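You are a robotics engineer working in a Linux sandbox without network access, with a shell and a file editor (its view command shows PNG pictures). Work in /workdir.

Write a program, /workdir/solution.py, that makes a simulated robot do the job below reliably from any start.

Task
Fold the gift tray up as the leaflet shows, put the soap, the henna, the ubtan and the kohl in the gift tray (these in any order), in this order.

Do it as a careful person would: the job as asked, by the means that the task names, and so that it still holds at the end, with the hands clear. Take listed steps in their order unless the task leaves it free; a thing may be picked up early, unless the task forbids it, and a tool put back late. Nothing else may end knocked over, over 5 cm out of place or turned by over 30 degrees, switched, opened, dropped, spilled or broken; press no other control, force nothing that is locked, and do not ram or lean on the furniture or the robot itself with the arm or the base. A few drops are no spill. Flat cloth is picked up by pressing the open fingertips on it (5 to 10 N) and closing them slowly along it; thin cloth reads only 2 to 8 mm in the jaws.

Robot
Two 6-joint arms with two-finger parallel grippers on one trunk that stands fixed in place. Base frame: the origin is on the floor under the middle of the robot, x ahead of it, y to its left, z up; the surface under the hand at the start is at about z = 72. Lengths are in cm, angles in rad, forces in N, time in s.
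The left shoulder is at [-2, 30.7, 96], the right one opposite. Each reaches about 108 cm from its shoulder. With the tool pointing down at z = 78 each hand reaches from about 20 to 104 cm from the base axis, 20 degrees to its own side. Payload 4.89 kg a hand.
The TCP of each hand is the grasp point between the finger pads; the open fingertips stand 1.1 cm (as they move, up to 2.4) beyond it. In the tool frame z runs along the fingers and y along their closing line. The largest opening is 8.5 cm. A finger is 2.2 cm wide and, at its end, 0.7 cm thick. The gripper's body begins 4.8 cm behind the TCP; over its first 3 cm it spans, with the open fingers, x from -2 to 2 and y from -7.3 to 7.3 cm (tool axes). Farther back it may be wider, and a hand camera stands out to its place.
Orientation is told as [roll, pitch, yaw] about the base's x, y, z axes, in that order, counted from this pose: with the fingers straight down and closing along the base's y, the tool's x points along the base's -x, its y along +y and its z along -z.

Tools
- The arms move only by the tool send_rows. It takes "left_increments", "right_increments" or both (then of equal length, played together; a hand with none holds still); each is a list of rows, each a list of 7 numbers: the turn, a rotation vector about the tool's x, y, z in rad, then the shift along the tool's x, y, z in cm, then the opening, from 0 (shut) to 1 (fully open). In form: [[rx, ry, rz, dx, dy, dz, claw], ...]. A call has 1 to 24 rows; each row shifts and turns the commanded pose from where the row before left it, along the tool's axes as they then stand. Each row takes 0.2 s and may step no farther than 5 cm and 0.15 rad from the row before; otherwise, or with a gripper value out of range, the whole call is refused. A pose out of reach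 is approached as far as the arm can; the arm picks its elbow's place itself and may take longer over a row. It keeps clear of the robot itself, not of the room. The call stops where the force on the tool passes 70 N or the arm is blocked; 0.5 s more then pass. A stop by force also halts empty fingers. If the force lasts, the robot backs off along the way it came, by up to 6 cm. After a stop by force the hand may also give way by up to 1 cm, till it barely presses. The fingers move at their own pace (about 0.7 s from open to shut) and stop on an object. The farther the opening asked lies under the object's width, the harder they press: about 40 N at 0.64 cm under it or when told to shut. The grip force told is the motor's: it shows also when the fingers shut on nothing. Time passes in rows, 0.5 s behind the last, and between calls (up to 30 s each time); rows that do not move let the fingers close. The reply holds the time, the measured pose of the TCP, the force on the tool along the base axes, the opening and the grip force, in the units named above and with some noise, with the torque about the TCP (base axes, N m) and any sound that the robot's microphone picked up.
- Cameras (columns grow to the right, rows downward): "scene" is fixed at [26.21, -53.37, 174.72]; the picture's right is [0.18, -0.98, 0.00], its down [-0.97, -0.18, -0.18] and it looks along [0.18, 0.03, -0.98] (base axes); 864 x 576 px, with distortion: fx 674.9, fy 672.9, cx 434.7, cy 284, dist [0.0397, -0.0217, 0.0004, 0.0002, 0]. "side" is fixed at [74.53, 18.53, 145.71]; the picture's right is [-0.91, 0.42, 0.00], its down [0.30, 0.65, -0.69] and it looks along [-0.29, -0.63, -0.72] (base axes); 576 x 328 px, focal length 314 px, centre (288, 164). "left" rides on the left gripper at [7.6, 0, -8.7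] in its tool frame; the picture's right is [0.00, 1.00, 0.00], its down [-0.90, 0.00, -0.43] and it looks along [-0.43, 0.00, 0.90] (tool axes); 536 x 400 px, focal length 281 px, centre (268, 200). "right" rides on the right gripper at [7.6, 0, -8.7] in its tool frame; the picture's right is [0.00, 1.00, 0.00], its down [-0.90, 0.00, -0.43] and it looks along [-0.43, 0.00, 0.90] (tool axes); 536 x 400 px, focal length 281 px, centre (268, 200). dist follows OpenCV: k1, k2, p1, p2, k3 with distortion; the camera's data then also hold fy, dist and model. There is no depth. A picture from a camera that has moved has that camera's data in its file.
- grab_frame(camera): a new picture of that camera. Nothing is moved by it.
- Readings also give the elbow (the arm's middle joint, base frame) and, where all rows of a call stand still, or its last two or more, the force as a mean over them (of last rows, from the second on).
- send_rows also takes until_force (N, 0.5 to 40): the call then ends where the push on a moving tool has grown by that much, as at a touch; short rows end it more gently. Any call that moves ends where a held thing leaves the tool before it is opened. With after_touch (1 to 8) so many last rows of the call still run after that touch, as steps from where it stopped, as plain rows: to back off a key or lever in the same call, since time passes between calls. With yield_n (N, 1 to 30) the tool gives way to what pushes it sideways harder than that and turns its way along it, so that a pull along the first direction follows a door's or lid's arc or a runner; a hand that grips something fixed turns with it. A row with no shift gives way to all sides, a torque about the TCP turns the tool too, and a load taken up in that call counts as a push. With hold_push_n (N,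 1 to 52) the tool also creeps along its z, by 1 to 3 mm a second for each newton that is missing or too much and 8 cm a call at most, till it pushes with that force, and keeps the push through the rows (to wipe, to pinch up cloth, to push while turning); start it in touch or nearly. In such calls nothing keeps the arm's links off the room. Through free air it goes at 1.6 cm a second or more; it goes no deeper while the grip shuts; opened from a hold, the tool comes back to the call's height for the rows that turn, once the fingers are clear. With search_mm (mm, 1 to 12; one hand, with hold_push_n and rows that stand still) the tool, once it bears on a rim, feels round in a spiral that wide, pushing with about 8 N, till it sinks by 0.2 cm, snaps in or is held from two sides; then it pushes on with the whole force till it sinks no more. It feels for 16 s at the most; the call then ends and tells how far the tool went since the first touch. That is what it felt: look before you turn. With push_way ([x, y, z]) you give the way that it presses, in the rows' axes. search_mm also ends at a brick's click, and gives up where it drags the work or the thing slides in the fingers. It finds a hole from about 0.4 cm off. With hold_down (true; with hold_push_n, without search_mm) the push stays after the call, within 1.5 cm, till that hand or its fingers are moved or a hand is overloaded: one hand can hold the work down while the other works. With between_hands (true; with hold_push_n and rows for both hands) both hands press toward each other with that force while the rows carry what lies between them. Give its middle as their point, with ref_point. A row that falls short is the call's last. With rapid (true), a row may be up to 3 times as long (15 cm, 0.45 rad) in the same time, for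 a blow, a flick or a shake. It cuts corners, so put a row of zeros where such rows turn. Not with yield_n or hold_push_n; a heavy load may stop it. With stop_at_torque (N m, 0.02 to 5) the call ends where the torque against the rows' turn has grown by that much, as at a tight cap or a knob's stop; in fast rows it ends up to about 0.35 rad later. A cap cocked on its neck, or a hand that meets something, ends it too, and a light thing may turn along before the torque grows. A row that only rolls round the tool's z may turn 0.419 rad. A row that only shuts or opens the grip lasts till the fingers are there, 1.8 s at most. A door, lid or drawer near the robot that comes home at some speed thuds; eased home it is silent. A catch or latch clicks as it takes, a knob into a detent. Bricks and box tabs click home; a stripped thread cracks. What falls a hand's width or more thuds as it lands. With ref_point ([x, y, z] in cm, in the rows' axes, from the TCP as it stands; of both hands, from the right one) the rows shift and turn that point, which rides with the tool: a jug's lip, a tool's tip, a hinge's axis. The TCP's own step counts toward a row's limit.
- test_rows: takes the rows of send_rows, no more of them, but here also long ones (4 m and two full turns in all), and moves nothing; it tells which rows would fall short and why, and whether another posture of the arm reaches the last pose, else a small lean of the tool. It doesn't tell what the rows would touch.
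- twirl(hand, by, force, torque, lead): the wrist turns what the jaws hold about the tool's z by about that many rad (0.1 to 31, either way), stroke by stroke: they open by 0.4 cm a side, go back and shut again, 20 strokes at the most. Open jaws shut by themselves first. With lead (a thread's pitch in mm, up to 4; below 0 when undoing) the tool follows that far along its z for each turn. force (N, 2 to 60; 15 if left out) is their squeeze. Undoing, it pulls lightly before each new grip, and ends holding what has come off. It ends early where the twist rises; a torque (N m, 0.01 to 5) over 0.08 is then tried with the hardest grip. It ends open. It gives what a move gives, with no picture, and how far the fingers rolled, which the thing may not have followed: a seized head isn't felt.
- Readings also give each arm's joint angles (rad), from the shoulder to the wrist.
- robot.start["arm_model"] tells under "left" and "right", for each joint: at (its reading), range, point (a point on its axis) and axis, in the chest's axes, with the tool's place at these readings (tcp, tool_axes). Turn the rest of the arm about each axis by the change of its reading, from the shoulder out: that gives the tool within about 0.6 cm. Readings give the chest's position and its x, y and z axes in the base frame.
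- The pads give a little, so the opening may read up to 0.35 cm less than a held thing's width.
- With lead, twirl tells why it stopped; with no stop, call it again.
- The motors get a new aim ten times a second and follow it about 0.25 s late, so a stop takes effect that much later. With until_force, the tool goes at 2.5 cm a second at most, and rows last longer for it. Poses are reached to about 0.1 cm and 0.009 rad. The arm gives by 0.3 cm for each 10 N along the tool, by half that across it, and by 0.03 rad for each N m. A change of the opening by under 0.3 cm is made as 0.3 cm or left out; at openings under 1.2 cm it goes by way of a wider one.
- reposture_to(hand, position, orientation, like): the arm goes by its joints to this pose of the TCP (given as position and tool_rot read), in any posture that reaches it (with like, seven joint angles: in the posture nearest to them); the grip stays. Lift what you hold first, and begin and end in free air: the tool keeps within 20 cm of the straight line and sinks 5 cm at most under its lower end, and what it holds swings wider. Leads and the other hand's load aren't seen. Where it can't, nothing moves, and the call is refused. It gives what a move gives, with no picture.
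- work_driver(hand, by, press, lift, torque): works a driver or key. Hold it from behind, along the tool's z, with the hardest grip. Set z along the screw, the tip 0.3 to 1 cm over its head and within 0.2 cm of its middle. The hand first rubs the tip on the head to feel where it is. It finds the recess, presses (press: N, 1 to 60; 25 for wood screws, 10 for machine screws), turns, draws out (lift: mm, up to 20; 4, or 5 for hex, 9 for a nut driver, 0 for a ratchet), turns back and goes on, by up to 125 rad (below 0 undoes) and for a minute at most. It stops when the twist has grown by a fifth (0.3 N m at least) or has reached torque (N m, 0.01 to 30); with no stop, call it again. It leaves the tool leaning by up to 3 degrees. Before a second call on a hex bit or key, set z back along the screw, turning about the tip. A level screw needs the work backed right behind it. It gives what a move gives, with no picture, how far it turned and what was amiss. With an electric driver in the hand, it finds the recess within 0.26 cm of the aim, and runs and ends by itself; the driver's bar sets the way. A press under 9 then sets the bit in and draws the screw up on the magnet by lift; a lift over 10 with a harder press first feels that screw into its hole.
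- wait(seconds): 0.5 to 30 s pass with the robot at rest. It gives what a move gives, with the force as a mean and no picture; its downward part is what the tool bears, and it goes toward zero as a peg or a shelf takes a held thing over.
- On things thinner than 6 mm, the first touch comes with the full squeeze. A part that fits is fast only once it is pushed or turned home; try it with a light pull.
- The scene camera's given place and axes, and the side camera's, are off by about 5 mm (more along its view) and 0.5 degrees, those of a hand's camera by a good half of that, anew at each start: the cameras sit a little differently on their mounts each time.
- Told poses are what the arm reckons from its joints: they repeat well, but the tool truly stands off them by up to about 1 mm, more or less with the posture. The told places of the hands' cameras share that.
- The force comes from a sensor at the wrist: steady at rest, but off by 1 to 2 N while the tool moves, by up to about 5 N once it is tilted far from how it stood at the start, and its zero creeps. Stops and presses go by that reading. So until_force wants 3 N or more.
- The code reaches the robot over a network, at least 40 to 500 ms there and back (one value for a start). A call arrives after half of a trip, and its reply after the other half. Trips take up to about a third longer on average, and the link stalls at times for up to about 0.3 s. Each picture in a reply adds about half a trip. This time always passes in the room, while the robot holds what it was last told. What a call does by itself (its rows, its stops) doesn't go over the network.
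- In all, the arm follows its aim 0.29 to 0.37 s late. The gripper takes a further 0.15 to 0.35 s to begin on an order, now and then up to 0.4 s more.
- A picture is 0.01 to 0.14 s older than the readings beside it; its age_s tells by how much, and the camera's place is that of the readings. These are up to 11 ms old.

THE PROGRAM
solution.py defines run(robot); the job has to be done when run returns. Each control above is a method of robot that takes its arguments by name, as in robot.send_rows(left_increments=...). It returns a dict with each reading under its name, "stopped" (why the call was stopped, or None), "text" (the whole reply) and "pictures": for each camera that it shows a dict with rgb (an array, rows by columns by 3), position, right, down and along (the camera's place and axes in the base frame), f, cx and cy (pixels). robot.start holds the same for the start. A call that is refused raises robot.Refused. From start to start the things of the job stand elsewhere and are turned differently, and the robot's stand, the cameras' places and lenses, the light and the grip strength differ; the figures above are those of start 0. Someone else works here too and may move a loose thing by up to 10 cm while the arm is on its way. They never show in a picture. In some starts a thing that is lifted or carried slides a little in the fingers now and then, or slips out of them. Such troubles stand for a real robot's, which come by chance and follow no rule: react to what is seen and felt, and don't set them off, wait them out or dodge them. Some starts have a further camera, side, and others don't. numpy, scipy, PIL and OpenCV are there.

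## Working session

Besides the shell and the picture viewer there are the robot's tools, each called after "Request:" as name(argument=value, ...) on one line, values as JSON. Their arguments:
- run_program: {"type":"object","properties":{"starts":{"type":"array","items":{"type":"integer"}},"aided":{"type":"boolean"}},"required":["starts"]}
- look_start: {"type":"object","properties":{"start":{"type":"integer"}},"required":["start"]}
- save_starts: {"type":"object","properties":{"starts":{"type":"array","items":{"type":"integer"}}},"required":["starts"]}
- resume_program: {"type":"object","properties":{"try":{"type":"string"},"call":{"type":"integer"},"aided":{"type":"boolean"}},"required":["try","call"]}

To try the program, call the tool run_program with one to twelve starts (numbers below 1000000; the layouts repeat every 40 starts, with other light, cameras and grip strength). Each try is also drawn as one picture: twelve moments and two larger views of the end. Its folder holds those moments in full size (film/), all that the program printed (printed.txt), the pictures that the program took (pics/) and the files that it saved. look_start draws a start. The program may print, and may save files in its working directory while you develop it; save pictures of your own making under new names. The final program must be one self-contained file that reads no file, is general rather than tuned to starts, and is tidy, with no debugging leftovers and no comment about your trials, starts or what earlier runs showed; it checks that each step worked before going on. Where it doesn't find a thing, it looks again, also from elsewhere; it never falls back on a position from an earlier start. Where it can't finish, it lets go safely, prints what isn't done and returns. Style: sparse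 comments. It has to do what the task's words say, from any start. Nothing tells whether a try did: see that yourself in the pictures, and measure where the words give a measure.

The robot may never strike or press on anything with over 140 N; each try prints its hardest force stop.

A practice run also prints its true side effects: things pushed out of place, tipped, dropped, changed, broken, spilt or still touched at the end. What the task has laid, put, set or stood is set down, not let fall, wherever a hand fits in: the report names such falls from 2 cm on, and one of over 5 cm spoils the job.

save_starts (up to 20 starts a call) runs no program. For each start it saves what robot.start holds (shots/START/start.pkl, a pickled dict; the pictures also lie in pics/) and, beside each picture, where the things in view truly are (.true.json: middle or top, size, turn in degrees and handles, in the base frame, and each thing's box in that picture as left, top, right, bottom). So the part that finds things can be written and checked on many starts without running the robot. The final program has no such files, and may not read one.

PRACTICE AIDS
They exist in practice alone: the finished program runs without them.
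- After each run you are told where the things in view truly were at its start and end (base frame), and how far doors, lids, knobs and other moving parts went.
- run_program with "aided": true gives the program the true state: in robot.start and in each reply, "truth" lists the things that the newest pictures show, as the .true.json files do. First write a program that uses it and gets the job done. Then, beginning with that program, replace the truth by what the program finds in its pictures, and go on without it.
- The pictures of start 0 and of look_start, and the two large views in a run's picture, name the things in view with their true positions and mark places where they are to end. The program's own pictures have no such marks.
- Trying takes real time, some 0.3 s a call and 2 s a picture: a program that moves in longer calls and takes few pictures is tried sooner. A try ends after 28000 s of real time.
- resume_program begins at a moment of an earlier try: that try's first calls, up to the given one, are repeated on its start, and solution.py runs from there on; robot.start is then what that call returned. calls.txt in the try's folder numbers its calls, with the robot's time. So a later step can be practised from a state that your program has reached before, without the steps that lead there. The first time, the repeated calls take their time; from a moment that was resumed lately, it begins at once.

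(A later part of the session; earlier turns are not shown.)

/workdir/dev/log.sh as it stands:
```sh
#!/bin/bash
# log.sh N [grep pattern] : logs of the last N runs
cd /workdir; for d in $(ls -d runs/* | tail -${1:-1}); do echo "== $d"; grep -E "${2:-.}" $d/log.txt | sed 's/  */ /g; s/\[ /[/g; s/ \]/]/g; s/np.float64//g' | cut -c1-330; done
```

Request:
run_program(starts=[187,206,208,219,223,226], aided=true)

```text
start 187: the program ran to its end; ended at 955 s after 324 calls; force stops 0; side effects: none; picture: runs/055_start187/film.png
truly, at the start (base frame, cm): gift tray middle [41.6, -40.8, 72.1], turned 77.0 degrees; soap middle [41.6, -6.4, 73.3], turned -158.0 degrees; gift tray inside top [41.2, -40.7, 72.3], turned 77.0 degrees; henna middle [55.0, -84.2, 73.1], turned -168.0 degrees; ubtan middle [49.4, 5.3, 73.5], turned 109.0 degrees; kohl middle [57.8, -66.6, 73.1], turned -147.0 degrees; gift tray right inner wall middle [46.2, -20.4, 72.1], turned to 0.0 degrees (shut 90.0, open 0.0); gift tray right wall top middle [45.4, -23.8, 72.1], turned to 0.0 degrees (shut 90.0, open 0.0); leaflet middle [74.7, -28.6, 85.3], turned -80.0 degrees; gift tray right front ear middle [54.0, -29.8, 72.1], turned to 0.0 degrees (shut 90.0, open 0.0); gift tray right outer wall middle [44.6, -27.2, 72.1], turned to 0.0 degrees (shut 90.0, open 0.0); gift tray left inner wall middle [37.0, -61.2, 72.1], turned to 0.0 degrees (shut 90.0, open 0.0); gift tray left wall top middle [37.8, -57.9, 72.1], turned to 0.0 degrees (shut 90.0, open 0.0); gift tray right back ear middle [35.1, -25.6, 72.1], turned to 0.0 degrees (shut 90.0, open 0.0); gift tray left outer wall middle [38.5, -54.5, 72.1], turned to 0.0 degrees (shut 90.0, open 0.0); gift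 tray left back ear middle [29.2, -51.9, 72.1], turned to 0.0 degrees (shut 90.0, open 0.0)
truly, at the end (base frame, cm): gift tray middle [49.5, -18.0, 72.1], turned 89.0 degrees; soap middle [49.7, -13.1, 73.6], turned -119.0 degrees; gift tray inside top [49.1, -18.0, 72.3], turned 89.0 degrees; henna middle [49.5, -22.9, 73.4], turned -125.0 degrees; ubtan middle [45.7, -18.0, 73.8], turned 161.0 degrees; kohl middle [53.5, -17.6, 73.4], turned -119.0 degrees; gift tray front wall middle [56.2, -18.2, 75.3], turned to 89.4 degrees (shut 90.0, open 0.0); gift tray left wall top middle [49.3, -28.5, 78.4], turned to 93.5 degrees (shut 90.0, open 0.0); gift tray right wall top middle [49.8, -7.5, 78.4], turned to 93.0 degrees (shut 90.0, open 0.0); gift tray back wall middle [42.8, -17.8, 75.3], turned to 89.4 degrees (shut 90.0, open 0.0); gift tray left inner wall middle [49.3, -28.1, 75.3], turned to 85.8 degrees (shut 90.0, open 0.0); gift tray right inner wall middle [49.8, -7.9, 75.3], turned to 86.3 degrees (shut 90.0, open 0.0); gift tray left outer wall middle [49.2, -28.9, 75.3], turned to 89.6 degrees (shut 90.0, open 0.0); gift tray right outer wall middle [49.8, -7.2, 75.3], turned to 89.6 degrees (shut 90.0, open 0.0); gift tray left back ear middle [45.6, -28.4, 75.2], turned to 89.6 degrees (shut 90.0, open 0.0); gift tray right back ear middle [46.1, -7.4, 75.2], turned to 89.6 degrees (shut 90.0, open 0.0)
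truly, parts that move: gift tray right inner wall turns from 90 (shut) to 0 (open) degrees: 0 at the start, 0 to 108.9 on the way, 86.3 at the end; gift tray right wall top turns from 90 (shut) to 0 (open) degrees: 0 at the start, 0 to 97.8 on the way, 93 at the end; gift tray right front ear turns from 90 (shut) to 0 (open) degrees: 0 at the start, -13.5 to 139.7 on the way, 89.6 at the end; gift tray right outer wall turns from 90 (shut) to 0 (open) degrees: 0 at the start, 0 to 90.4 on the way, 89.6 at the end; gift tray left inner wall turns from 90 (shut) to 0 (open) degrees: 0 at the start, 0 to 111.3 on the way, 85.8 at the end; gift tray left wall top turns from 90 (shut) to 0 (open) degrees: 0 at the start, 0 to 94.7 on the way, 93.5 at the end; gift tray right back ear turns from 90 (shut) to 0 (open) degrees: 0 at the start, -14.1 to 144.2 on the way, 89.6 at the end; gift tray left outer wall turns from 90 (shut) to 0 (open) degrees: 0 at the start, 0 to 90.9 on the way, 89.6 at the end

start 206: the program ran to its end; ended at 872 s after 349 calls; force stops 0; side effects: none; picture: runs/055_start206/film.png
truly, at the start (base frame, cm): gift tray middle [81.3, -29.3, 72.1], turned -45.0 degrees; soap middle [48.3, 8.2, 73.3], turned -157.0 degrees; gift tray inside top [81.5, -29.0, 72.3], turned -45.0 degrees; henna middle [103.9, -52.1, 73.1], turned 13.0 degrees; ubtan middle [58.1, -0.8, 73.5], turned -88.0 degrees; kohl middle [110.6, -33.7, 73.1], turned 8.0 degrees; gift tray front wall middle [74.3, -36.2, 72.1], turned to 0.0 degrees (shut 90.0, open 0.0); gift tray left front ear middle [64.9, -26.6, 72.1], turned to 0.0 degrees (shut 90.0, open 0.0); gift tray left inner wall middle [66.4, -14.5, 72.1], turned to 0.0 degrees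 (shut 90.0, open 0.0); gift tray left back ear middle [78.5, -12.9, 72.1], turned to 0.0 degrees (shut 90.0, open 0.0); gift tray left wall top middle [68.9, -16.9, 72.1], turned to 0.0 degrees (shut 90.0, open 0.0); gift tray right front ear middle [84.0, -45.6, 72.1], turned to 0.0 degrees (shut 90.0, open 0.0); gift tray left outer wall middle [71.3, -19.4, 72.1], turned to 0.0 degrees (shut 90.0, open 0.0); leaflet middle [101.6, -5.8, 85.3], turned -48.0 degrees; gift tray right outer wall middle [91.2, -39.1, 72.1], turned to 0.0 degrees (shut 90.0, open 0.0); gift tray right wall top middle [93.7, -41.6, 72.1], turned to 0.0 degrees (shut 90.0, open 0.0)
truly, at the end (base frame, cm): gift tray middle [57.4, -12.9, 72.1], turned -23.0 degrees; soap middle [52.7, -10.8, 73.6], turned -50.0 degrees; gift tray inside top [57.5, -12.5, 72.3], turned -23.0 degrees; henna middle [61.9, -14.7, 73.4], turned 123.0 degrees; ubtan middle [56.4, -16.6, 73.8], turned -87.0 degrees; kohl middle [58.6, -9.1, 73.4], turned 79.0 degrees; gift tray back wall middle [60.0, -6.8, 75.3], turned to 89.4 degrees (shut 90.0, open 0.0); gift tray left wall top middle [47.7, -8.7, 78.5], turned to 89.4 degrees (shut 90.0, open 0.0); gift tray right wall top middle [67.0, -17.1, 78.4], turned to 93.4 degrees (shut 90.0, open 0.0); gift tray front wall middle [54.7, -19.0, 75.3], turned to 89.4 degrees (shut 90.0, open 0.0); gift tray left inner wall middle [48.1, -8.9, 75.4], turned to 90.0 degrees (shut 90.0, open 0.0); gift tray right inner wall middle [66.7, -16.9, 75.3], turned to 86.0 degrees (shut 90.0, open 0.0); gift tray left outer wall middle [47.4, -8.6, 75.3], turned to 89.6 degrees (shut 90.0, open 0.0); gift tray right outer wall middle [67.3, -17.2, 75.3], turned to 89.6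 degrees (shut 90.0, open 0.0); gift tray left front ear middle [46.3, -12.1, 75.2], turned to 89.6 degrees (shut 90.0, open 0.0); gift tray right front ear middle [65.6, -20.5, 75.2], turned to 89.6 degrees (shut 90.0, open 0.0)
truly, parts that move: gift tray front wall turns from 90 (shut) to 0 (open) degrees: 0 at the start, 0 to 142.6 on the way, 89.4 at the end; gift tray left front ear turns from 90 (shut) to 0 (open) degrees: 0 at the start, -17.3 to 144 on the way, 89.6 at the end; gift tray left inner wall turns from 90 (shut) to 0 (open) degrees: 0 at the start, 0 to 110.4 on the way, 90 at the end; gift tray left back ear turns from 90 (shut) to 0 (open) degrees: 0 at the start, -59.9 to 143.4 on the way, 89.6 at the end; gift tray left wall top turns from 90 (shut) to 0 (open) degrees: 0 at the start, 0 to 94.2 on the way, 89.4 at the end; gift tray right front ear turns from 90 (shut) to 0 (open) degrees: 0 at the start, -17.3 to 146.2 on the way, 89.6 at the end; gift tray left outer wall turns from 90 (shut) to 0 (open) degrees: 0 at the start, 0 to 90.4 on the way, 89.6 at the end; gift tray right outer wall turns from 90 (shut) to 0 (open) degrees: 0 at the start, 0 to 90.3 on the way, 89.6 at the end

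start 208: the program ran to its end; ended at 1312 s after 589 calls; force stops 0; side effects: none; picture: runs/055_start208/film.png
truly, at the start (base frame, cm): gift tray middle [49.4, -45.7, 72.1], turned 106.0 degrees; soap middle [48.2, -5.8, 73.3], turned 137.0 degrees; gift tray inside top [49.0, -45.8, 72.3], turned 106.0 degrees; henna middle [66.4, -76.8, 73.1], turned -9.0 degrees; ubtan middle [70.6, 3.7, 73.5], turned -29.0 degrees; kohl middle [80.2, -58.8, 73.1], turned 165.0 degrees; gift tray back wall middle [39.9, -48.3, 72.1], turned to 0.0 degrees (shut 90.0, open 0.0); gift tray left back ear middle [43.7, -61.2, 72.1], turned to 0.0 degrees (shut 90.0, open 0.0); gift tray left outer wall middle [53.1, -59.2, 72.1], turned to 0.0 degrees (shut 90.0, open 0.0); gift tray left wall top middle [54.1, -62.5, 72.1], turned to 0.0 degrees (shut 90.0, open 0.0); gift tray front wall middle [58.8, -43.0, 72.1], turned to 0.0 degrees (shut 90.0, open 0.0); gift tray left front ear middle [62.3, -56.1, 72.1], turned to 0.0 degrees (shut 90.0, open 0.0); gift tray right back ear middle [36.5, -35.3, 72.1], turned to 0.0 degrees (shut 90.0, open 0.0); gift tray left inner wall middle [55.0, -65.8, 72.1], turned to 0.0 degrees (shut 90.0, open 0.0); gift tray right outer wall middle [45.6, -32.2, 72.1], turned to 0.0 degrees (shut 90.0, open 0.0); gift tray right inner wall middle [43.8, -25.5, 72.1], turned to 0.0 degrees (shut 90.0, open 0.0)
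truly, at the end (base frame, cm): gift tray middle [50.0, -26.5, 72.1], turned 118.0 degrees; soap middle [47.6, -22.0, 73.6], turned -89.0 degrees; gift tray inside top [49.7, -26.7, 72.3], turned 118.0 degrees; henna middle [52.3, -30.6, 73.4], turned 84.0 degrees; ubtan middle [46.7, -28.7, 73.8], turned 59.0 degrees; kohl middle [53.4, -24.3, 73.4], turned -137.0 degrees; gift tray front wall middle [55.9, -23.4, 75.3], turned to 89.4 degrees (shut 90.0, open 0.0); gift tray left wall top middle [54.9, -35.8, 78.4], turned to 93.7 degrees (shut 90.0, open 0.0); gift tray right wall top middle [45.1, -17.2, 78.4], turned to 92.8 degrees (shut 90.0, open 0.0); gift tray back wall middle [44.1, -29.6, 75.3], turned to 89.4 degrees (shut 90.0, open 0.0); gift tray left inner wall middle [54.8, -35.4, 75.3], turned to 85.7 degrees (shut 90.0, open 0.0); gift tray right inner wall middle [45.3, -17.5, 75.3], turned to 86.6 degrees (shut 90.0, open 0.0); gift tray left outer wall middle [55.1, -36.1, 75.3], turned to 89.6 degrees (shut 90.0, open 0.0); gift tray right outer wall middle [44.9, -16.9, 75.3], turned to 89.6 degrees (shut 90.0, open 0.0); gift tray left back ear middle [51.7, -37.5, 75.2], turned to 89.6 degrees (shut 90.0, open 0.0); gift tray right back ear middle [41.8, -18.9, 75.2], turned to 89.6 degrees (shut 90.0, open 0.0)
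truly, parts that move: gift tray back wall turns from 90 (shut) to 0 (open) degrees: 0 at the start, 0 to 143 on the way, 89.4 at the end; gift tray left back ear turns from 90 (shut) to 0 (open) degrees: 0 at the start, -18.5 to 145.1 on the way, 89.6 at the end; gift tray left outer wall turns from 90 (shut) to 0 (open) degrees: 0 at the start, 0 to 90.4 on the way, 89.6 at the end; gift tray left wall top turns from 90 (shut) to 0 (open) degrees: 0 at the start, 0 to 99.7 on the way, 93.7 at the end; gift tray front wall turns from 90 (shut) to 0 (open) degrees: 0 at the start, 0 to 141.6 on the way, 89.4 at the end; gift tray left front ear turns from 90 (shut) to 0 (open) degrees: 0 at the start, -14 to 140.2 on the way, 89.6 at the end; gift tray right back ear turns from 90 (shut) to 0 (open) degrees: 0 at the start, -18.5 to 145.1 on the way, 89.6 at the end; gift tray left inner wall turns from 90 (shut) to 0 (open) degrees: 0 at the start, 0 to 109.2 on the way, 85.7 at the end

start 219: the program ran to its end; ended at 875 s after 356 calls; force stops 0; side effects: none; picture: runs/055_start219/film.png
truly, at the start (base frame, cm): gift tray middle [40.2, -53.3, 72.1], turned -86.0 degrees; soap middle [52.9, -30.6, 73.3], turned -89.0 degrees; gift tray inside top [40.6, -53.3, 72.3], turned -86.0 degrees; henna middle [25.9, -76.2, 73.1], turned -43.0 degrees; ubtan middle [54.4, -22.1, 73.5], turned -97.0 degrees; kohl middle [42.6, -83.6, 73.1], turned 65.0 degrees; gift tray left inner wall middle [38.9, -32.5, 72.1], turned to 0.0 degrees (shut 90.0, open 0.0); gift tray right front ear middle [31.4, -67.4, 72.1], turned to 0.0 degrees (shut 90.0, open 0.0); gift tray right inner wall middle [41.5, -74.2, 72.1], turned to 0.0 degrees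 (shut 90.0, open 0.0); gift tray left wall top middle [39.1, -35.9, 72.1], turned to 0.0 degrees (shut 90.0, open 0.0); gift tray right wall top middle [41.3, -70.8, 72.1], turned to 0.0 degrees (shut 90.0, open 0.0); gift tray left back ear middle [49.0, -39.3, 72.1], turned to 0.0 degrees (shut 90.0, open 0.0); gift tray right outer wall middle [41.1, -67.3, 72.1], turned to 0.0 degrees (shut 90.0, open 0.0); gift tray left outer wall middle [39.3, -39.4, 72.1], turned to 0.0 degrees (shut 90.0, open 0.0); gift tray left front ear middle [29.7, -40.5, 72.1], turned to 0.0 degrees (shut 90.0, open 0.0)
truly, at the end (base frame, cm): gift tray middle [48.9, -18.1, 72.1], turned -87.0 degrees; soap middle [48.7, -12.9, 73.6], turned 66.0 degrees; gift tray inside top [49.3, -18.1, 72.3], turned -87.0 degrees; henna middle [49.4, -22.9, 73.4], turned 60.0 degrees; ubtan middle [45.3, -18.7, 73.8], turned -135.0 degrees; kohl middle [53.0, -17.6, 73.4], turned 118.0 degrees; gift tray back wall middle [55.6, -17.8, 75.3], turned to 89.3 degrees (shut 90.0, open 0.0); gift tray left wall top middle [48.4, -7.6, 78.4], turned to 92.9 degrees (shut 90.0, open 0.0); gift tray right wall top middle [49.5, -28.6, 78.4], turned to 93.6 degrees (shut 90.0, open 0.0); gift tray front wall middle [42.2, -18.5, 75.3], turned to 89.4 degrees (shut 90.0, open 0.0); gift tray left inner wall middle [48.4, -8.0, 75.3], turned to 86.4 degrees (shut 90.0, open 0.0); gift tray right inner wall middle [49.4, -28.2, 75.3], turned to 85.8 degrees (shut 90.0, open 0.0); gift tray left outer wall middle [48.3, -7.3, 75.3], turned to 89.6 degrees (shut 90.0, open 0.0); gift tray right outer wall middle [49.5, -29.0, 75.3], turned to 89.6 degrees (shut 90.0, open 0.0); gift tray left front ear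 middle [44.7, -7.8, 75.2], turned to 89.6 degrees (shut 90.0, open 0.0); gift tray right front ear middle [45.8, -28.8, 75.2], turned to 89.6 degrees (shut 90.0, open 0.0)
truly, parts that move: gift tray left inner wall turns from 90 (shut) to 0 (open) degrees: 0 at the start, 0 to 108.4 on the way, 86.4 at the end; gift tray right front ear turns from 90 (shut) to 0 (open) degrees: 0 at the start, -17.6 to 144.4 on the way, 89.6 at the end; gift tray right inner wall turns from 90 (shut) to 0 (open) degrees: 0 at the start, 0 to 111.1 on the way, 85.8 at the end; gift tray left wall top turns from 90 (shut) to 0 (open) degrees: 0 at the start, 0 to 99.6 on the way, 92.9 at the end; gift tray right wall top turns from 90 (shut) to 0 (open) degrees: 0 at the start, 0 to 94.8 on the way, 93.6 at the end; gift tray left back ear turns from 90 (shut) to 0 (open) degrees: 0 at the start, -10.1 to 140.4 on the way, 89.6 at the end; gift tray right outer wall turns from 90 (shut) to 0 (open) degrees: 0 at the start, 0 to 90.5 on the way, 89.6 at the end; gift tray left outer wall turns from 90 (shut) to 0 (open) degrees: 0 at the start, 0 to 90.4 on the way, 89.6 at the end

start 223: the program ran to its end; ended at 911 s after 338 calls; force stops 0; side effects: none; picture: runs/055_start223/film.png
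truly, at the start (base frame, cm): gift tray middle [47.3, -51.3, 72.1], turned -70.0 degrees; soap middle [54.4, -17.4, 73.3], turned 23.0 degrees; gift tray inside top [47.7, -51.2, 72.3], turned -70.0 degrees; henna middle [50.9, -85.7, 73.1], turned -18.0 degrees; ubtan middle [68.3, -14.0, 73.5], turned 177.0 degrees; kohl middle [40.4, -80.9, 73.1], turned -52.0 degrees; gift tray left back ear middle [51.9, -35.4, 72.1], turned to 0.0 degrees (shut 90.0, open 0.0); gift tray left inner wall middle [40.3, -31.6, 72.1], turned to 0.0 degrees (shut 90.0, open 0.0); gift tray right front ear middle [42.7, -67.3, 72.1], turned to 0.0 degrees (shut 90.0, open 0.0)
truly, at the end (base frame, cm): gift tray middle [46.4, -27.9, 72.1], turned -71.0 degrees; soap middle [44.7, -23.1, 73.6], turned 82.0 degrees; gift tray inside top [46.8, -27.8, 72.3], turned -71.0 degrees; henna middle [48.2, -32.4, 73.4], turned 76.0 degrees; ubtan middle [43.2, -29.6, 73.8], turned -134.0 degrees; kohl middle [50.3, -26.2, 73.4], turned 35.0 degrees; gift tray back wall middle [52.7, -25.7, 75.3], turned to 89.4 degrees (shut 90.0, open 0.0); gift tray left wall top middle [43.0, -18.0, 78.4], turned to 92.7 degrees (shut 90.0, open 0.0); gift tray right wall top middle [49.9, -37.9, 78.4], turned to 93.7 degrees (shut 90.0, open 0.0); gift tray front wall middle [40.1, -30.1, 75.3], turned to 89.4 degrees (shut 90.0, open 0.0); gift tray left inner wall middle [43.1, -18.3, 75.3], turned to 86.6 degrees (shut 90.0, open 0.0); gift tray right inner wall middle [49.7, -37.5, 75.3], turned to 85.7 degrees (shut 90.0, open 0.0); gift tray left outer wall middle [42.8, -17.7, 75.3], turned to 89.6 degrees (shut 90.0, open 0.0); gift tray right outer wall middle [50.0, -38.2, 75.3], turned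 to 89.6 degrees (shut 90.0, open 0.0); gift tray left front ear middle [39.5, -19.2, 75.2], turned to 89.6 degrees (shut 90.0, open 0.0); gift tray right front ear middle [46.4, -39.1, 75.2], turned to 89.6 degrees (shut 90.0, open 0.0)
truly, parts that move: gift tray left back ear turns from 90 (shut) to 0 (open) degrees: 0 at the start, -12.7 to 138.4 on the way, 89.6 at the end; gift tray left inner wall turns from 90 (shut) to 0 (open) degrees: 0 at the start, 0 to 112.5 on the way, 86.6 at the end; gift tray right front ear turns from 90 (shut) to 0 (open) degrees: 0 at the start, -18.2 to 142.3 on the way, 89.6 at the end; gift tray back wall turns from 90 (shut) to 0 (open) degrees: 0 at the start, 0 to 141 on the way, 89.4 at the end; gift tray front wall turns from 90 (shut) to 0 (open) degrees: 0 at the start, 0 to 142.9 on the way, 89.4 at the end; gift tray right outer wall turns from 90 (shut) to 0 (open) degrees: 0 at the start, 0 to 90.4 on the way, 89.6 at the end; gift tray left outer wall turns from 90 (shut) to 0 (open) degrees: 0 at the start, 0 to 90.4 on the way, 89.6 at the end; gift tray right back ear turns from 90 (shut) to 0 (open) degrees: 0 at the start, -12.7 to 140.3 on the way, 89.6 at the end

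start 226: the program ran to its end; ended at 843 s after 346 calls; force stops 0; side effects: none; picture: runs/055_start226/film.png
truly, at the start (base frame, cm): gift tray middle [55.3, -45.8, 72.1], turned 108.0 degrees; soap middle [38.2, -5.0, 73.3], turned -52.0 degrees; gift tray inside top [54.9, -46.0, 72.3], turned 108.0 degrees; henna middle [68.6, -72.3, 73.1], turned -4.0 degrees; ubtan middle [65.9, -4.1, 73.5], turned -87.0 degrees; kohl middle [84.9, -69.3, 73.1], turned 12.0 degrees; gift tray back wall middle [46.0, -48.8, 72.1], turned to 0.0 degrees (shut 90.0, open 0.0); gift tray left back ear middle [50.2, -61.6, 72.1], turned to 0.0 degrees (shut 90.0, open 0.0); gift tray right inner wall middle [49.0, -25.9, 72.1], turned to 0.0 degrees (shut 90.0, open 0.0); gift tray left outer wall middle [59.6, -59.2, 72.1], turned to 0.0 degrees (shut 90.0, open 0.0); gift tray left wall top middle [60.6, -62.5, 72.1], turned to 0.0 degrees (shut 90.0, open 0.0); gift tray right wall top middle [50.0, -29.2, 72.1], turned to 0.0 degrees (shut 90.0, open 0.0); gift tray right back ear middle [42.0, -35.9, 72.1], turned to 0.0 degrees (shut 90.0, open 0.0); gift tray left inner wall middle [61.7, -65.8, 72.1], turned to 0.0 degrees (shut 90.0, open 0.0); gift tray right outer wall middle [51.1, -32.5, 72.1], turned to 0.0 degrees (shut 90.0, open 0.0); gift tray right front ear middle [60.4, -30.1, 72.1], turned to 0.0 degrees (shut 90.0, open 0.0)
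truly, at the end (base frame, cm): gift tray middle [49.7, -24.9, 72.1], turned 113.0 degrees; soap middle [47.8, -20.3, 73.6], turned 85.0 degrees; gift tray inside top [49.3, -25.1, 72.3], turned 113.0 degrees; henna middle [51.8, -29.4, 73.4], turned 80.0 degrees; ubtan middle [46.5, -27.0, 73.8], turned -39.0 degrees; kohl middle [53.4, -23.1, 73.4], turned 67.0 degrees; gift tray front wall middle [55.8, -22.3, 75.3], turned to 89.4 degrees (shut 90.0, open 0.0); gift tray left wall top middle [53.8, -34.6, 78.4], turned to 93.6 degrees (shut 90.0, open 0.0); gift tray right wall top middle [45.5, -15.3, 78.4], turned to 91.9 degrees (shut 90.0, open 0.0); gift tray back wall middle [43.5, -27.6, 75.3], turned to 89.4 degrees (shut 90.0, open 0.0); gift tray left inner wall middle [53.6, -34.3, 75.3], turned to 85.8 degrees (shut 90.0, open 0.0); gift tray right inner wall middle [45.7, -15.6, 75.3], turned to 87.5 degrees (shut 90.0, open 0.0); gift tray left outer wall middle [53.9, -34.9, 75.3], turned to 89.6 degrees (shut 90.0, open 0.0); gift tray right outer wall middle [45.4, -15.0, 75.3], turned to 89.6 degrees (shut 90.0, open 0.0); gift tray left back ear middle [50.4, -36.1, 75.2], turned to 89.6 degrees (shut 90.0, open 0.0); gift tray right back ear middle [42.1, -16.7, 75.2], turned to 89.6 degrees (shut 90.0, open 0.0)
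truly, parts that move: gift tray back wall turns from 90 (shut) to 0 (open) degrees: 0 at the start, 0 to 141.5 on the way, 89.4 at the end; gift tray left back ear turns from 90 (shut) to 0 (open) degrees: 0 at the start, -13.7 to 143.2 on the way, 89.6 at the end; gift tray right inner wall turns from 90 (shut) to 0 (open) degrees: 0 at the start, 0 to 108.4 on the way, 87.5 at the end; gift tray left outer wall turns from 90 (shut) to 0 (open) degrees: 0 at the start, 0 to 90.9 on the way, 89.6 at the end; gift tray left wall top turns from 90 (shut) to 0 (open) degrees: 0 at the start, 0 to 95 on the way, 93.6 at the end; gift tray right wall top turns from 90 (shut) to 0 (open) degrees: 0 at the start, 0 to 99.3 on the way, 91.9 at the end; gift tray right back ear turns from 90 (shut) to 0 (open) degrees: 0 at the start, -13.7 to 142.4 on the way, 89.6 at the end; gift tray left inner wall turns from 90 (shut) to 0 (open) degrees: 0 at the start, 0 to 111.2 on the way, 85.8 at the end
```

```bash
cd /workdir && ls && ls runs | tail -10 && dev/log.sh 6 "STOPPED|Trouble|Not done|MOVED|GONE|Traceback|Error|set False|end .* False|drew" | cut -c1-200 | head -80
```

```text
dev
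geo.py
pics
runs
shots
solution.py
src
src_047
src_052
src_055
start0
054_start166
054_start171
054_start178
054_start187
055_start187
055_start206
055_start208
055_start219
055_start223
055_start226
== runs/055_start187
== runs/055_start206
[264 709s] drew kohl [93.15 -29.1 -6.49]
[289 758s] drew henna [103.83 -52.19 12.31]
[296 773s] drew henna [90.49 -48.64 12.31]
== runs/055_start208
[121 231s] STOPPED in take_station ['take_station1232'] the tray did not come to its place
[239 456s] STOPPED in take_station ['take_station1232'] the tray did not come to its place
[542 1220s] STOPPED in pick ['pick1300', 'move971'] stopped in row 5 (left hand): the held thing left the tool; the commanded pose is now the measured one
== runs/055_start219
[318 803s] MOVED ubtan [-4.1 -7.3 11.9]
== runs/055_start223
[317 871s] MOVED soap [-3.6 -5.1 -1.]
== runs/055_start226
[79 196s] STOPPED in pick ['pick1300', 'move971'] stopped in row 5 (left hand): the held thing left the tool; the commanded pose is now the measured one
[283 722s] STOPPED in put_in ['put_in1622', 'travel1036', 'move971'] stopped in row 4 (right hand): the held thing left the tool; the commanded pose is now the measured one
```

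```bash
cd /workdir && cat dev/build.sh && wc -l src/*.py
```

```text
#!/bin/bash
cd /workdir; python - "$@" <<'PY'
import sys,glob,ast
s='\n\n\n'.join(open(f).read().strip('\n') for f in sorted(glob.glob('src/*.py')))+'\n'
s+=''.join(open(f'dev/{a}.py').read() for a in sys.argv[1:]); ast.parse(s); open('solution.py','w').write(s)
PY
  240 src/1_geometry.py
  295 src/2_vision.py
  324 src/3_room.py
  210 src/4_arms.py
  299 src/5_bench.py
  281 src/6_job.py
 1649 total
```

```bash
cd /workdir && cut -c1-220 runs/055_start208/log.txt | head -150
```

```text
[9 8s] station ('walls', 'right') ([4.5, -16.3, 9.9], [8.0, -16.0, 20.0]) ease 0.98 goods husk
[16 26s]   track moved 1.1 err [-0.1, -0.0, -0.0]
[16 26s] slid to [7.6, -16.6, 15.5] gain 2.5
[18 28s]   track moved 0.2 err [-0.3, 0.2, -0.2]
[23 41s]   track moved 1.0 err [-0.3, 0.0, -0.3]
[23 41s] slid to [7.7, -16.6, 16.3] gain 3.0
[25 42s]   track moved 0.0 err [-0.3, 0.0, -0.4]
[30 54s]   track moved 0.8 err [-0.3, 0.1, 0.5]
[30 54s] slid to [8.0, -16.5, 17.0] gain 3.0
[32 56s]   track moved 0.1 err [-0.3, 0.1, 0.5]
[37 68s]   track moved 0.7 err [-0.3, 0.1, 0.6]
[37 68s] slid to [8.0, -16.5, 17.2] gain 3.0
[44 82s]   track moved 0.7 err [-0.2, 0.1, -0.2]
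[44 82s] slid to [8.1, -16.4, 17.3] gain 3.0
[46 84s]   track moved 0.1 err [-0.3, 0.1, -0.4]
[51 96s]   track moved 0.6 err [-0.2, 0.1, -0.1]
[51 96s] slid to [8.1, -16.4, 17.5] gain 3.0
[53 97s]   track moved 0.1 err [-0.3, 0.1, -0.2]
[58 109s]   track moved 0.7 err [-0.2, 0.2, -0.2]
[58 109s] slid to [8.0, -16.4, 17.3] gain 3.0
[65 123s]   track moved 0.7 err [-0.3, 0.1, -0.1]
[65 123s] slid to [8.1, -16.4, 17.5] gain 3.0
[72 137s]   track moved 0.6 err [-0.2, 0.0, 0.1]
[72 137s] slid to [8.2, -16.3, 17.6] gain 3.0
[79 150s]   track moved 0.6 err [-0.2, 0.1, 0.1]
[79 150s] slid to [8.1, -16.4, 17.6] gain 3.0
[86 164s] slid to [8.1, -16.4, 17.8] gain 3.0
[93 177s]   track moved 0.6 err [-0.3, 0.1, 0.1]
[93 177s] slid to [8.1, -16.4, 17.6] gain 3.0
[100 190s]   track moved 0.6 err [-0.3, 0.2, 0.2]
[100 190s] slid to [8.1, -16.4, 17.8] gain 3.0
[102 192s]   track moved 0.1 err [-0.3, 0.1, 0.2]
[107 204s]   track moved 0.6 err [-0.3, 0.2, 0.2]
[107 204s] slid to [8.1, -16.4, 17.8] gain 3.0
[114 217s]   track moved 0.6 err [-0.3, 0.2, 0.2]
[114 217s] slid to [8.1, -16.4, 17.8] gain 3.0
[121 231s]   track moved 0.6 err [-0.3, 0.2, 0.4]
[121 231s] slid to [8.1, -16.4, 17.9] gain 3.0
[121 231s] STOPPED in take_station ['take_station1232'] the tray did not come to its place
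[127 235s] station ('walls', 'right') ([8.1, -16.2, 17.3], [8.0, -16.0, 20.0]) ease 0.98 goods husk
[134 253s] slid to [8.2, -16.3, 17.8] gain 3.0
[141 266s]   track moved 0.6 err [-0.2, 0.2, 0.2]
[141 266s] slid to [8.1, -16.4, 17.8] gain 3.0
[148 280s]   track moved 0.6 err [-0.3, 0.2, 0.4]
[148 280s] slid to [8.1, -16.4, 17.9] gain 3.0
[150 282s]   track moved 0.1 err [-0.3, 0.1, 0.2]
[155 294s]   track moved 0.6 err [-0.3, 0.1, 0.4]
[155 294s] slid to [8.2, -16.3, 17.9] gain 3.0
[157 295s]   track moved 0.1 err [-0.3, 0.1, 0.1]
[162 307s]   track moved 0.6 err [-0.3, 0.2, 0.2]
[162 307s] slid to [8.1, -16.4, 17.8] gain 3.0
[164 309s]   track moved 0.1 err [-0.3, 0.1, 0.2]
[169 321s]   track moved 0.6 err [-0.3, 0.2, 0.4]
[169 321s] slid to [8.1, -16.4, 17.9] gain 3.0
[176 334s]   track moved 0.6 err [-0.3, 0.1, 0.4]
[176 334s] slid to [8.2, -16.3, 17.9] gain 3.0
[183 348s]   track moved 0.6 err [-0.3, 0.1, 0.4]
[183 348s] slid to [8.2, -16.3, 17.9] gain 3.0
[185 349s]   track moved 0.1 err [-0.3, 0.1, 0.2]
[190 361s]   track moved 0.6 err [-0.3, 0.2, 0.4]
[190 361s] slid to [8.1, -16.4, 17.9] gain 3.0
[192 363s]   track moved 0.1 err [-0.3, 0.1, 0.2]
[197 375s]   track moved 0.6 err [-0.3, 0.1, 0.2]
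[197 375s] slid to [8.2, -16.3, 17.8] gain 3.0
[199 376s]   track moved 0.0 err [-0.3, 0.1, 0.1]
[204 388s]   track moved 0.6 err [-0.3, 0.1, 0.4]
[204 388s] slid to [8.2, -16.3, 17.9] gain 3.0
[206 390s]   track moved 0.1 err [-0.3, 0.2, 0.4]
[211 402s]   track moved 0.6 err [-0.3, 0.1, 0.4]
[211 402s] slid to [8.2, -16.3, 17.9] gain 3.0
[218 415s]   track moved 0.6 err [-0.3, 0.1, 0.4]
[218 415s] slid to [8.2, -16.3, 17.9] gain 3.0
[220 417s]   track moved 0.1 err [-0.3, 0.1, 0.4]
[225 429s]   track moved 0.6 err [-0.3, 0.1, 0.4]
[225 429s] slid to [8.2, -16.3, 17.9] gain 3.0
[227 430s]   track moved 0.0 err [-0.3, 0.1, 0.2]
[232 442s]   track moved 0.6 err [-0.3, 0.2, 0.4]
[232 442s] slid to [8.1, -16.4, 17.9] gain 3.0
[234 444s]   track moved 0.1 err [-0.3, 0.0, 0.4]
[239 456s]   track moved 0.6 err [-0.3, 0.2, 0.4]
[239 456s] slid to [8.1, -16.4, 17.9] gain 3.0
[239 456s] STOPPED in take_station ['take_station1232'] the tray did not come to its place
[245 460s] station ('walls', 'right') stay ease 0.60 goods husk
[247 465s] camera right [[-0.05, -0.1, -0.7, -0.0, 0.03, 0.05], [-0.06, -0.14, -0.71, -0.02, 0.03, 0.0], [-0.09, -0.12, -0.73, 0.07, 0.11, 0.08], [-0.12, -0.15, -0.68, 0.05, 0.27, 0.02], [-0.06, -0.09, -0.74, 0.24, 0.14,
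[247 465s]   track moved 0.3 err [-0.3, -0.0, 0.5]
[254 483s]   track moved 0.1 err [-0.3, -0.1, 0.8]
[263 510s] prise right True [ 0.    0.19 -0.1 ]
[270 535s]   track moved 0.2 err [-0.3, -0.3, 0.4]
[270 535s]   track moved 0.0 err [-0.3, -0.3, 0.4]
[270 535s] measure (0, -1) over 144 87.0 wall 87.0 | bw=84 lbe=-7 rbe=-7
[277 547s]   track moved 0.5 err [-0.3, -0.0, -0.2]
[284 560s] station ('walls', 'right') ([7.5, -16.6, 17.9], [8.0, -16.0, 20.0]) ease 0.98 goods husk
[291 577s]   track moved 0.4 err [-0.3, 0.1, -0.3]
[291 577s] slid to [8.0, -16.3, 19.3] gain 3.0
[300 597s]   track moved 0.4 err [-0.5, -0.1, 0.3]
[308 625s] prise right True [ 0.    0.32 -0.14]
[315 650s]   track moved 0.1 err [-0.4, -0.1, 0.6]
[315 650s]   track moved 0.0 err [-0.4, -0.1, 0.6]
[315 650s] measure (0, 1) over 155 81.0 wall 81.0 | bw=84 fw=84 lbe=-7 lfe=-1 rbe=-7 rfe=-1
[322 664s] station ('end', 'right') ([7.7, -16.4, 18.5], [4.0, -17.0, 20.0]) ease 0.92 goods husk
[324 669s]   track moved 0.1 err [-0.3, 0.0, -0.2]
[329 680s]   track moved 0.7 err [-0.4, 0.1, -0.3]
[329 680s] slid to [4.7, -16.8, 21.2] gain 3.0
[331 683s]   track moved 0.2 err [-0.3, -0.1, -0.3]
[338 700s]   track moved 0.2 err [-0.4, -0.2, 0.4]
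[345 727s]   track moved 0.0 err [-0.4, -0.2, 0.5]
[345 727s]   track moved 0.0 err [-0.4, -0.2, 0.5]
[345 727s] measure (1, -1) over 146 87.0 wall 84.0 | bw=80 fw=83 lbe=86 lfe=-1 rbe=-7 rfe=-1
[352 752s]   track moved 0.1 err [-0.5, -0.2, 0.5]
[352 752s]   track moved 0.1 err [-0.4, -0.2, 0.5]
[352 752s] measure (1, 1) over 155 82.0 wall 76.0 | bw=80 fw=80 lbe=86 lfe=83 rbe=-7 rfe=-1
[359 765s] station ('end', 'left') ([4.6, -16.9, 21.6], [-4.0, -12.0, 20.0]) ease 0.92 goods husk
[361 770s]   track moved 0.1 err [-0.5, -0.1, 0.3]
[366 784s]   track moved 1.5 err [-0.5, -0.1, 0.4]
[366 784s] slid to [-2.6, -12.0, 17.9] gain 3.0
[369 793s] camera left [[-0.08, -0.23, -0.14, -0.06, -0.04, -0.13]]
[369 793s]   track moved 0.2 err [-0.4, -0.0, -0.5]
[377 813s]   track moved 0.1 err [-0.4, -0.1, -0.5]
[384 839s]   track moved 0.1 err [-0.4, 0.0, -0.8]
[384 839s]   track moved 0.0 err [-0.4, 0.0, -0.8]
[384 839s] measure (-1, -1) over 143 89.0 wall 84.0 | bw=80 fw=80 lbe=86 lfe=82 rbe=86 rfe=-1
[391 865s]   track moved 0.1 err [-0.4, 0.1, -1.0]
[391 865s]   track moved 0.0 err [-0.4, 0.1, -1.0]
[391 865s] measure (-1, 1) over 155 82.0 wall 76.0 | bw=80 fw=80 lbe=86 lfe=82 rbe=86 rfe=81
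[400 890s] prise left True [ 0.22  0.   -0.03]
[428 967s] SOUND heard: click, click
[435 975s] end left True (90, 90, 90) bw=88 fw=88 lbe=86 lfe=82 low=1 rbe=90 riw=86 row=90 rwt=93
[441 988s] station ('end', 'right') stay ease 0.57 goods husk
[443 992s]   track moved 0.2 err [-0.3, 0.2, -0.5]
[459 1034s] prise right True [-0.04  0.   -0.14]
[474 1081s] SOUND heard: click, click
[485 1102s] end right True (90, 90, 90) bw=89 fw=89 lbe=90 liw=86 low=90 lwt=95 rbe=90 riw=87 row=90 rwt=93
[492 1113s] station ('pack', 'right') ([-2.7, -11.8, 17.0], [-16.0, -15.0, 20.0]) ease 0.93 goods husk
[499 1133s]   track moved 2.0 err [-0.2, -0.1, 0.1]
[499 1133s] slid to [-14.4, -14.1, 22.6] gain 3.0
[501 1135s] packed r {}
[509 1150s] picked kohl right 3.95 20.6
[511 1155s] close False [0.1 0.1 0. ] was off [-0.1, -0.1, 0.1]
[515 1167s] set True [ -0.3   4.1 -90. ] 0.3
[517 1169s] packed r {'k': [0.1, 0.4]}
[525 1184s] picked henna right 5.01 16.0
[527 1187s] close False [ 0.1 -0.1  0. ] was off [-0.1, 0.0, 0.1]
[531 1199s] set True [  4.8   0.1 -33.5] 0.3
[533 1202s] packed r {'h': [-0.0, 0.0], 'k': [0.2, 0.4]}
[542 1220s] STOPPED in pick ['pick1300', 'move971'] stopped in row 5 (left hand): the held thing left the tool; the commanded pose is now the measured one
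[549 1230s] station ('pack', 'right') stay ease 0.70 goods su
[551 1234s] packed r {'h': [-0.0, 0.0], 'k': [0.3, 0.4]}
[560 1252s] picked ubtan left 4.76 21.0
[563 1260s] close False [0.1 0.2 0. ] was off [-0.1, 0.0, 0.1]
[567 1272s] set True [  0.5  -3.7 -97. ] 0.3
```

```bash
cd /workdir && cat src/5_bench.py
```

```text
class Bench:
    """Looks at the table and moves the tray and the goods about on it."""

    def __init__(self, robot):
        self.room = Room()
        self.arms = Arms(robot, self.room)
        self.fixed_cameras = [name for name in robot.start['pictures'] if name not in SIDE]
        self.table_views = []
        self.stage = None
        self.turn_gain = 1.4

    def overview(self, x):
        """A picture from a hand high over that part of the table, where one gets there."""
        for hand, y in product(('left', 'right') if x < -25 else ('right', 'left'), (-12, -4, -20)):
            pose = tip_pose(self.room.table, (x, y, 32), -90, OPEN)
            if self.room.comfort([(hand, pose)]) > 0.3:
                self.arms.rest(OTHER[hand])
                self.arms.travel(hand, pose)
                return [self.arms.view(hand)]
        return []

    def survey(self):
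        """Finds the table, the tray, the leaflet and the goods that lie on the table."""
        room, arms = self.room, self.arms
        if room.table is None:
            views = self.table_views = [arms.view(name) for name in (*self.fixed_cameras, *SIDE)]
            room.table = find_table(views)
            room.tray = find_blank(views, room.table)
            room.leaflet = find_leaflet(views, room.table, room.tray_solids())
        for x in (to_local(room.table, centre(room.tray))[0], -30, 30):
            views = self.overview(x) + [arms.view(name) for name in self.fixed_cameras]
            if len(self.table_views) < 10:
                self.table_views += views
                room.table = find_table(self.table_views)
            flat = room.folds == flat_folds() and not room.loose_crease
            tray, share = room.follow(views, find_blank(views, room.table) if flat else room.tray)
            if share > 0.7:
                break
        else:
            raise Unfinished('the gift tray was not found')
        room.tray = tray
        room.leaflet = find_leaflet(views, room.table, room.tray_solids())
        for view in reversed(views):
            self.note_goods(view)

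    def note_goods(self, view):
        """Updates the goods from a picture, forgets those that are gone, and names the seen."""
        room = self.room
        known = room.tray_solids() + [to_base(room.leaflet, leaflet_shape()[0])]
        for name, spot in list(room.goods.items()):
            place = view.paint(good_shape(name), spot)
            whole = place.sum() == place[1:-1, 1:-1].sum() > 150
            if whole and (view.table & view.clear)[place].mean() > 0.9:
                del room.goods[name]
        found = find_goods(view, room.table, known)
        room.goods.update(found)
        return list(found)

    def seek(self, names):
        """Looks from place to place until these goods are found."""
        for place in (*self.fixed_cameras, -40, 35, 0, -20, 20, 50, -55):
            if all(name in self.room.goods for name in names):
                break
            fixed = place in self.fixed_cameras
            for view in [self.arms.view(place)] if fixed else self.overview(place):
                self.note_goods(view)

    def track(self, view):
        """Updates the tray from a picture and tells how far it has moved."""
        room = self.room
        tray, share = room.follow([view], room.tray)
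        if share < 0.6:
            raise Stopped('the tray is not where it was')
        room.tray, change = tray, tray - room.tray
        return np.linalg.norm(change * (1, 1, 0.2))

    def tray_moved(self, view):
        room = self.room
        tray, share = room.follow([view], room.tray)
        return share < 0.6 or np.linalg.norm((tray - room.tray) * (1, 1, 0.1)) > 0.8

    def look(self, hand):
        opening = OPEN if self.room.loose_crease else 0
        self.arms.travel(hand, look_pose(self.room.tray, hand, opening))
        return self.arms.view(hand)

    def inspect(self, hand):
        """Looks down on the folded tray, for its place and for what lies in it."""
        arms, room = self.arms, self.room
        arms.rest(OTHER[hand])
        opening = arms.aim[hand][2] if arms.load[hand] else OPEN
        for _ in range(3):
            arms.travel(hand, inspect_pose(room.tray, opening))
            view = arms.view(hand)
            if self.track(view) < 1:
                break
        if not arms.load[hand]:
            room.packed = find_packed(view, room.tray, goods_but(room.goods))

    def holds(self, hand, y):
        wanted = hold_pose(self.room.tray, hand, y, CARD)[0]
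        return (self.arms.holder == hand and self.arms.force(hand)[2] > 38
                and np.linalg.norm(self.arms.pose(hand)[0] - wanted) < 1.3)

    def hold(self, hand, y):
        arms, tray = self.arms, self.room.tray
        arms.let_go()
        arms.travel(hand, hold_pose(tray, hand, y, 10))
        arms.move(hand, [hold_pose(tray, hand, y, 1)], until_force=15)
        # Bracing toward the wall that is next keeps the tray from giving way to the other hand.
        arms.bear_down(hand, turn(Z, tray[2]) @ (0, 8 * np.sign(y), 46))

    def back_off(self):
        """Takes both hands straight up from whatever they were at."""
        arms, self.stage = self.arms, None
        for hand in SIDE:
            if hand != arms.holder:
                opening = arms.pose(hand)[2]
                if not arms.load[hand] and 0.15 < opening < 3:
                    arms.feel(hand, [(*arms.aim[hand][:2], 3.6)])
                arms.feel(hand, [at_height(arms.aim[hand], 17)], 1.5)
        arms.let_go()
        for hand in SIDE:
            if arms.carries(hand):
                self.put_by(hand, [self.room.tray], PACKING)

    def leave(self):
        """Sets down whatever is still held and takes the hands clear."""
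        arms = self.arms
        with suppress(Stopped, Unfinished):
            self.back_off()
        for hand in SIDE:
            with suppress(Stopped):
                if arms.carries(hand):
                    drop = TABLE_Z - arms.tip(hand)[2]
                    arms.feel(hand, [raised(arms.aim[hand], drop)], 0.4, until_force=5)
                    arms.release(hand)
                arms.move(hand, [at_height(arms.aim[hand], 17)], 1.5)

    def take_station(self, stages):
        """Brings the tray to where one of the stages can be done, with the goods out of the way."""
        room = self.room
        self.arms.let_go()
        self.survey()
        self.seek(goods_but(room.packed))
        goal, stage, ease = room.best_station(stages)
        for _ in range(16):
            there = room.station_comfort(room.tray, stage) > 0.6 * ease
            route = [room.tray] if there else room.route(goal)
            names = route and room.in_the_way(route, stage)
            hands = names and room.clearing_hands(names[0], route, stage)
            if not route or names and not hands:
                goal, stage, ease = room.best_station(stages)
            elif names:
                self.put_by(self.pick(names[0], hands), route, stage)
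            elif there:
                self.stage = stage
                return
            else:
                self.slide_tray(route)
        raise Stopped('the tray did not come to its place')

    def slide_tray(self, route):
        """Presses open fingertips on the tray's floor and takes it part of the way."""
        arms, room = self.arms, self.room
        start = room.tray
        leg = [spot for spot in route[:10] if abs(spot[2] - start[2]) < 13]

        def press(spot, x, height):
            # The fingertips slip as they turn the tray, so they turn farther than it should.
            lead = (self.turn_gain - 1) * (spot[2] - start[2])
            return tip_pose(spot, (x, 0, height), lead - 90, OPEN)

        def reach(hand, x):
            eases = [room.comfort([(hand, press(spot, x, z)) for z in (0, 16)]) for spot in leg]
            return np.clip(np.minimum.accumulate(eases), 0, 0.5)

        hand, x = max(product(SIDE, (0, -2, 2)), key=lambda way: np.sqrt(reach(*way)).sum())
        leg = leg[:max((reach(hand, x) > 0.1).sum(), 1)]
        arms.rest(OTHER[hand])
        arms.travel(hand, press(start, x, 16))
        if self.track(arms.view(hand)) > 1.5:
            return
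        arms.move(hand, [press(start, x, 1)], until_force=12)
        arms.move(hand, [press(start, x, -0.15)], 0.3)
        arms.move(hand, [press(spot, x, -0.15) for spot in leg], 1.2)
        arms.lift(hand, 16)
        room.tray = leg[-1]
        view = arms.view(hand)
        self.track(view)
        self.note_goods(view)
        if abs(leg[-1][2] - start[2]) > 3:
            share = (room.tray[2] - start[2]) / (leg[-1][2] - start[2])
            self.turn_gain = np.clip(self.turn_gain / max(share, 0.5), 1, 3)

    def pick(self, name, hands=SIDE):
        """Takes a thing from the table and tells with which hand."""
        arms, room = self.arms, self.room
        width = GOODS[name][1]
        for _ in range(6):
            self.seek([name])
            if name not in room.goods:
                raise Stopped(f'the {name} was not found')
            grips = [grip for grip in room.grips(name, room.goods[name]) if grip[1] in hands]
            if not grips:
                self.draw_out(name)
                continue
            _, hand, spot = grips[0]
            arms.rest(OTHER[hand])
            arms.travel(hand, grip_pose(spot, 11, OPEN))
            for height in (4, 0):
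                if name not in self.note_goods(arms.view(hand)):
                    room.goods.pop(name, None)
                    break
                change = room.goods[name] - spot
                change[2] = 0 if name in JARS else wrap(change[2], 180)
                if np.linalg.norm(change * (1, 1, 0.1)) > 1.2:
                    break
                spot = spot + change
                if height:
                    arms.move(hand, [grip_pose(spot, height, OPEN)], 1.5)
                    continue
                arms.move(hand, [grip_pose(spot, 4, width + 2)] * 3)
                arms.move(hand, [grip_pose(spot, 0.2, width + 2)], 0.4, until_force=6)
                arms.set_opening(hand, width - 0.35)
                if arms.reading[hand + '_finger_force'] > 5:
                    arms.load[hand] = name
                    del room.goods[name]
                    arms.move(hand, [raised(arms.aim[hand], CARRY_HEIGHT)], 2)
                    return hand
                arms.set_opening(hand, width + 2)
                arms.lift(hand, 11)
            arms.move(hand, [at_height(arms.aim[hand], 12.5)])
        raise Stopped(f'the {name} could not be gripped')

    def set_down(self, hand, over, spot, floor, leeway):
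        """Lowers the held thing until it stands and lets go, unless it is stopped too high."""
        arms = self.arms
        grip = arms.aim[hand][2]
        way = [grip_pose(over, 6, grip), grip_pose(spot, 4, grip), grip_pose(spot, floor + 1, grip)]
        if not arms.feel(hand, way, 0.4, until_force=5):
            arms.feel(hand, [grip_pose(spot, floor - 0.35, grip)], 0.15, until_force=5)
        if not arms.carries(hand):
            raise Stopped('the thing slipped out of the fingers')
        down = arms.tip(hand)[2] - TABLE_Z - GRIP_HEIGHT - floor < leeway
        if down:
            arms.release(hand)
        arms.move(hand, [at_height(arms.aim[hand], 11)], 1.2)
        return down

    def put_by(self, hand, route, stage):
        """Sets the held thing on a free part of the table, clear of the work to come."""
        arms, room, name = self.arms, self.room, self.arms.load[hand]
        for spot in room.free_places(name, hand, route, stage, arms.tip(hand)):
            arms.travel(hand, grip_pose(spot, CARRY_HEIGHT, arms.aim[hand][2]))
            self.note_goods(arms.view(hand))
            if (room.goods_gap(name, spot) > 2.5
                    and self.set_down(hand, spot, spot, 0, GOODS[name][2] + 1)):
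                room.goods[name] = spot
                return
        raise Unfinished(f'there is no free place for the {name}')

    def draw_out(self, name):
        """Draws a thing that no hand can grip to a better place, with a fingertip on its top."""
        arms, room = self.arms, self.room
        start, top = room.goods[name], GOODS[name][2]

        def gap(spot):
            return min(1.5, room.goods_gap(name, spot), room.gaps(good_rim(name, spot)).min())

        def free(spot):
            return gap(spot) > gap(start) - 0.3 and room.table_margin(centre(spot)) > 4

        for length, tilt in product((6, 10, 14, 18, 22, 26), (0, 20, 35, 50)):
            point = 0, 0, top + 1.1 * cos_sin(tilt)[1]
            for hand, bearing in product(SIDE, range(0, 360, 15)):
                way = vec(*cos_sin(bearing), 0) * length
                first, last = (tip_pose(vec(*spot[:2], bearing), point, -90, 0, (tilt, 0))
                               for spot in (start, start + way))
                poses = [(hand, raised(pose, z)) for pose in (first, last) for z in (0, 8)]
                if (room.comfort(poses, 0.3) >= 0.3
                        and all(free(spot) for spot in np.linspace(start, start + way, 12))
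                        and any(grip[0] > 0.6 for grip in room.grips(name, start + way))):
                    arms.rest(OTHER[hand])
                    arms.travel(hand, raised(first, 8))
                    self.note_goods(arms.view(hand))
                    if name not in room.goods or np.hypot(*(room.goods[name] - start)[:2]) > 0.6:
                        return
                    arms.move(hand, [raised(first, 1)], until_force=6)
                    arms.feel(hand, [raised(first, -1.2)], 0.15, until_force=3)
                    position, axes, _ = raised(arms.aim[hand], -0.1)
                    arms.move(hand, [(position, axes, 0), (position + way, axes, 0)], 0.8)
                    arms.lift(hand, 8)
                    room.goods[name] = start + way
                    self.note_goods(arms.view(hand))
                    return
        raise Unfinished(f'the {name} is out of reach')
```

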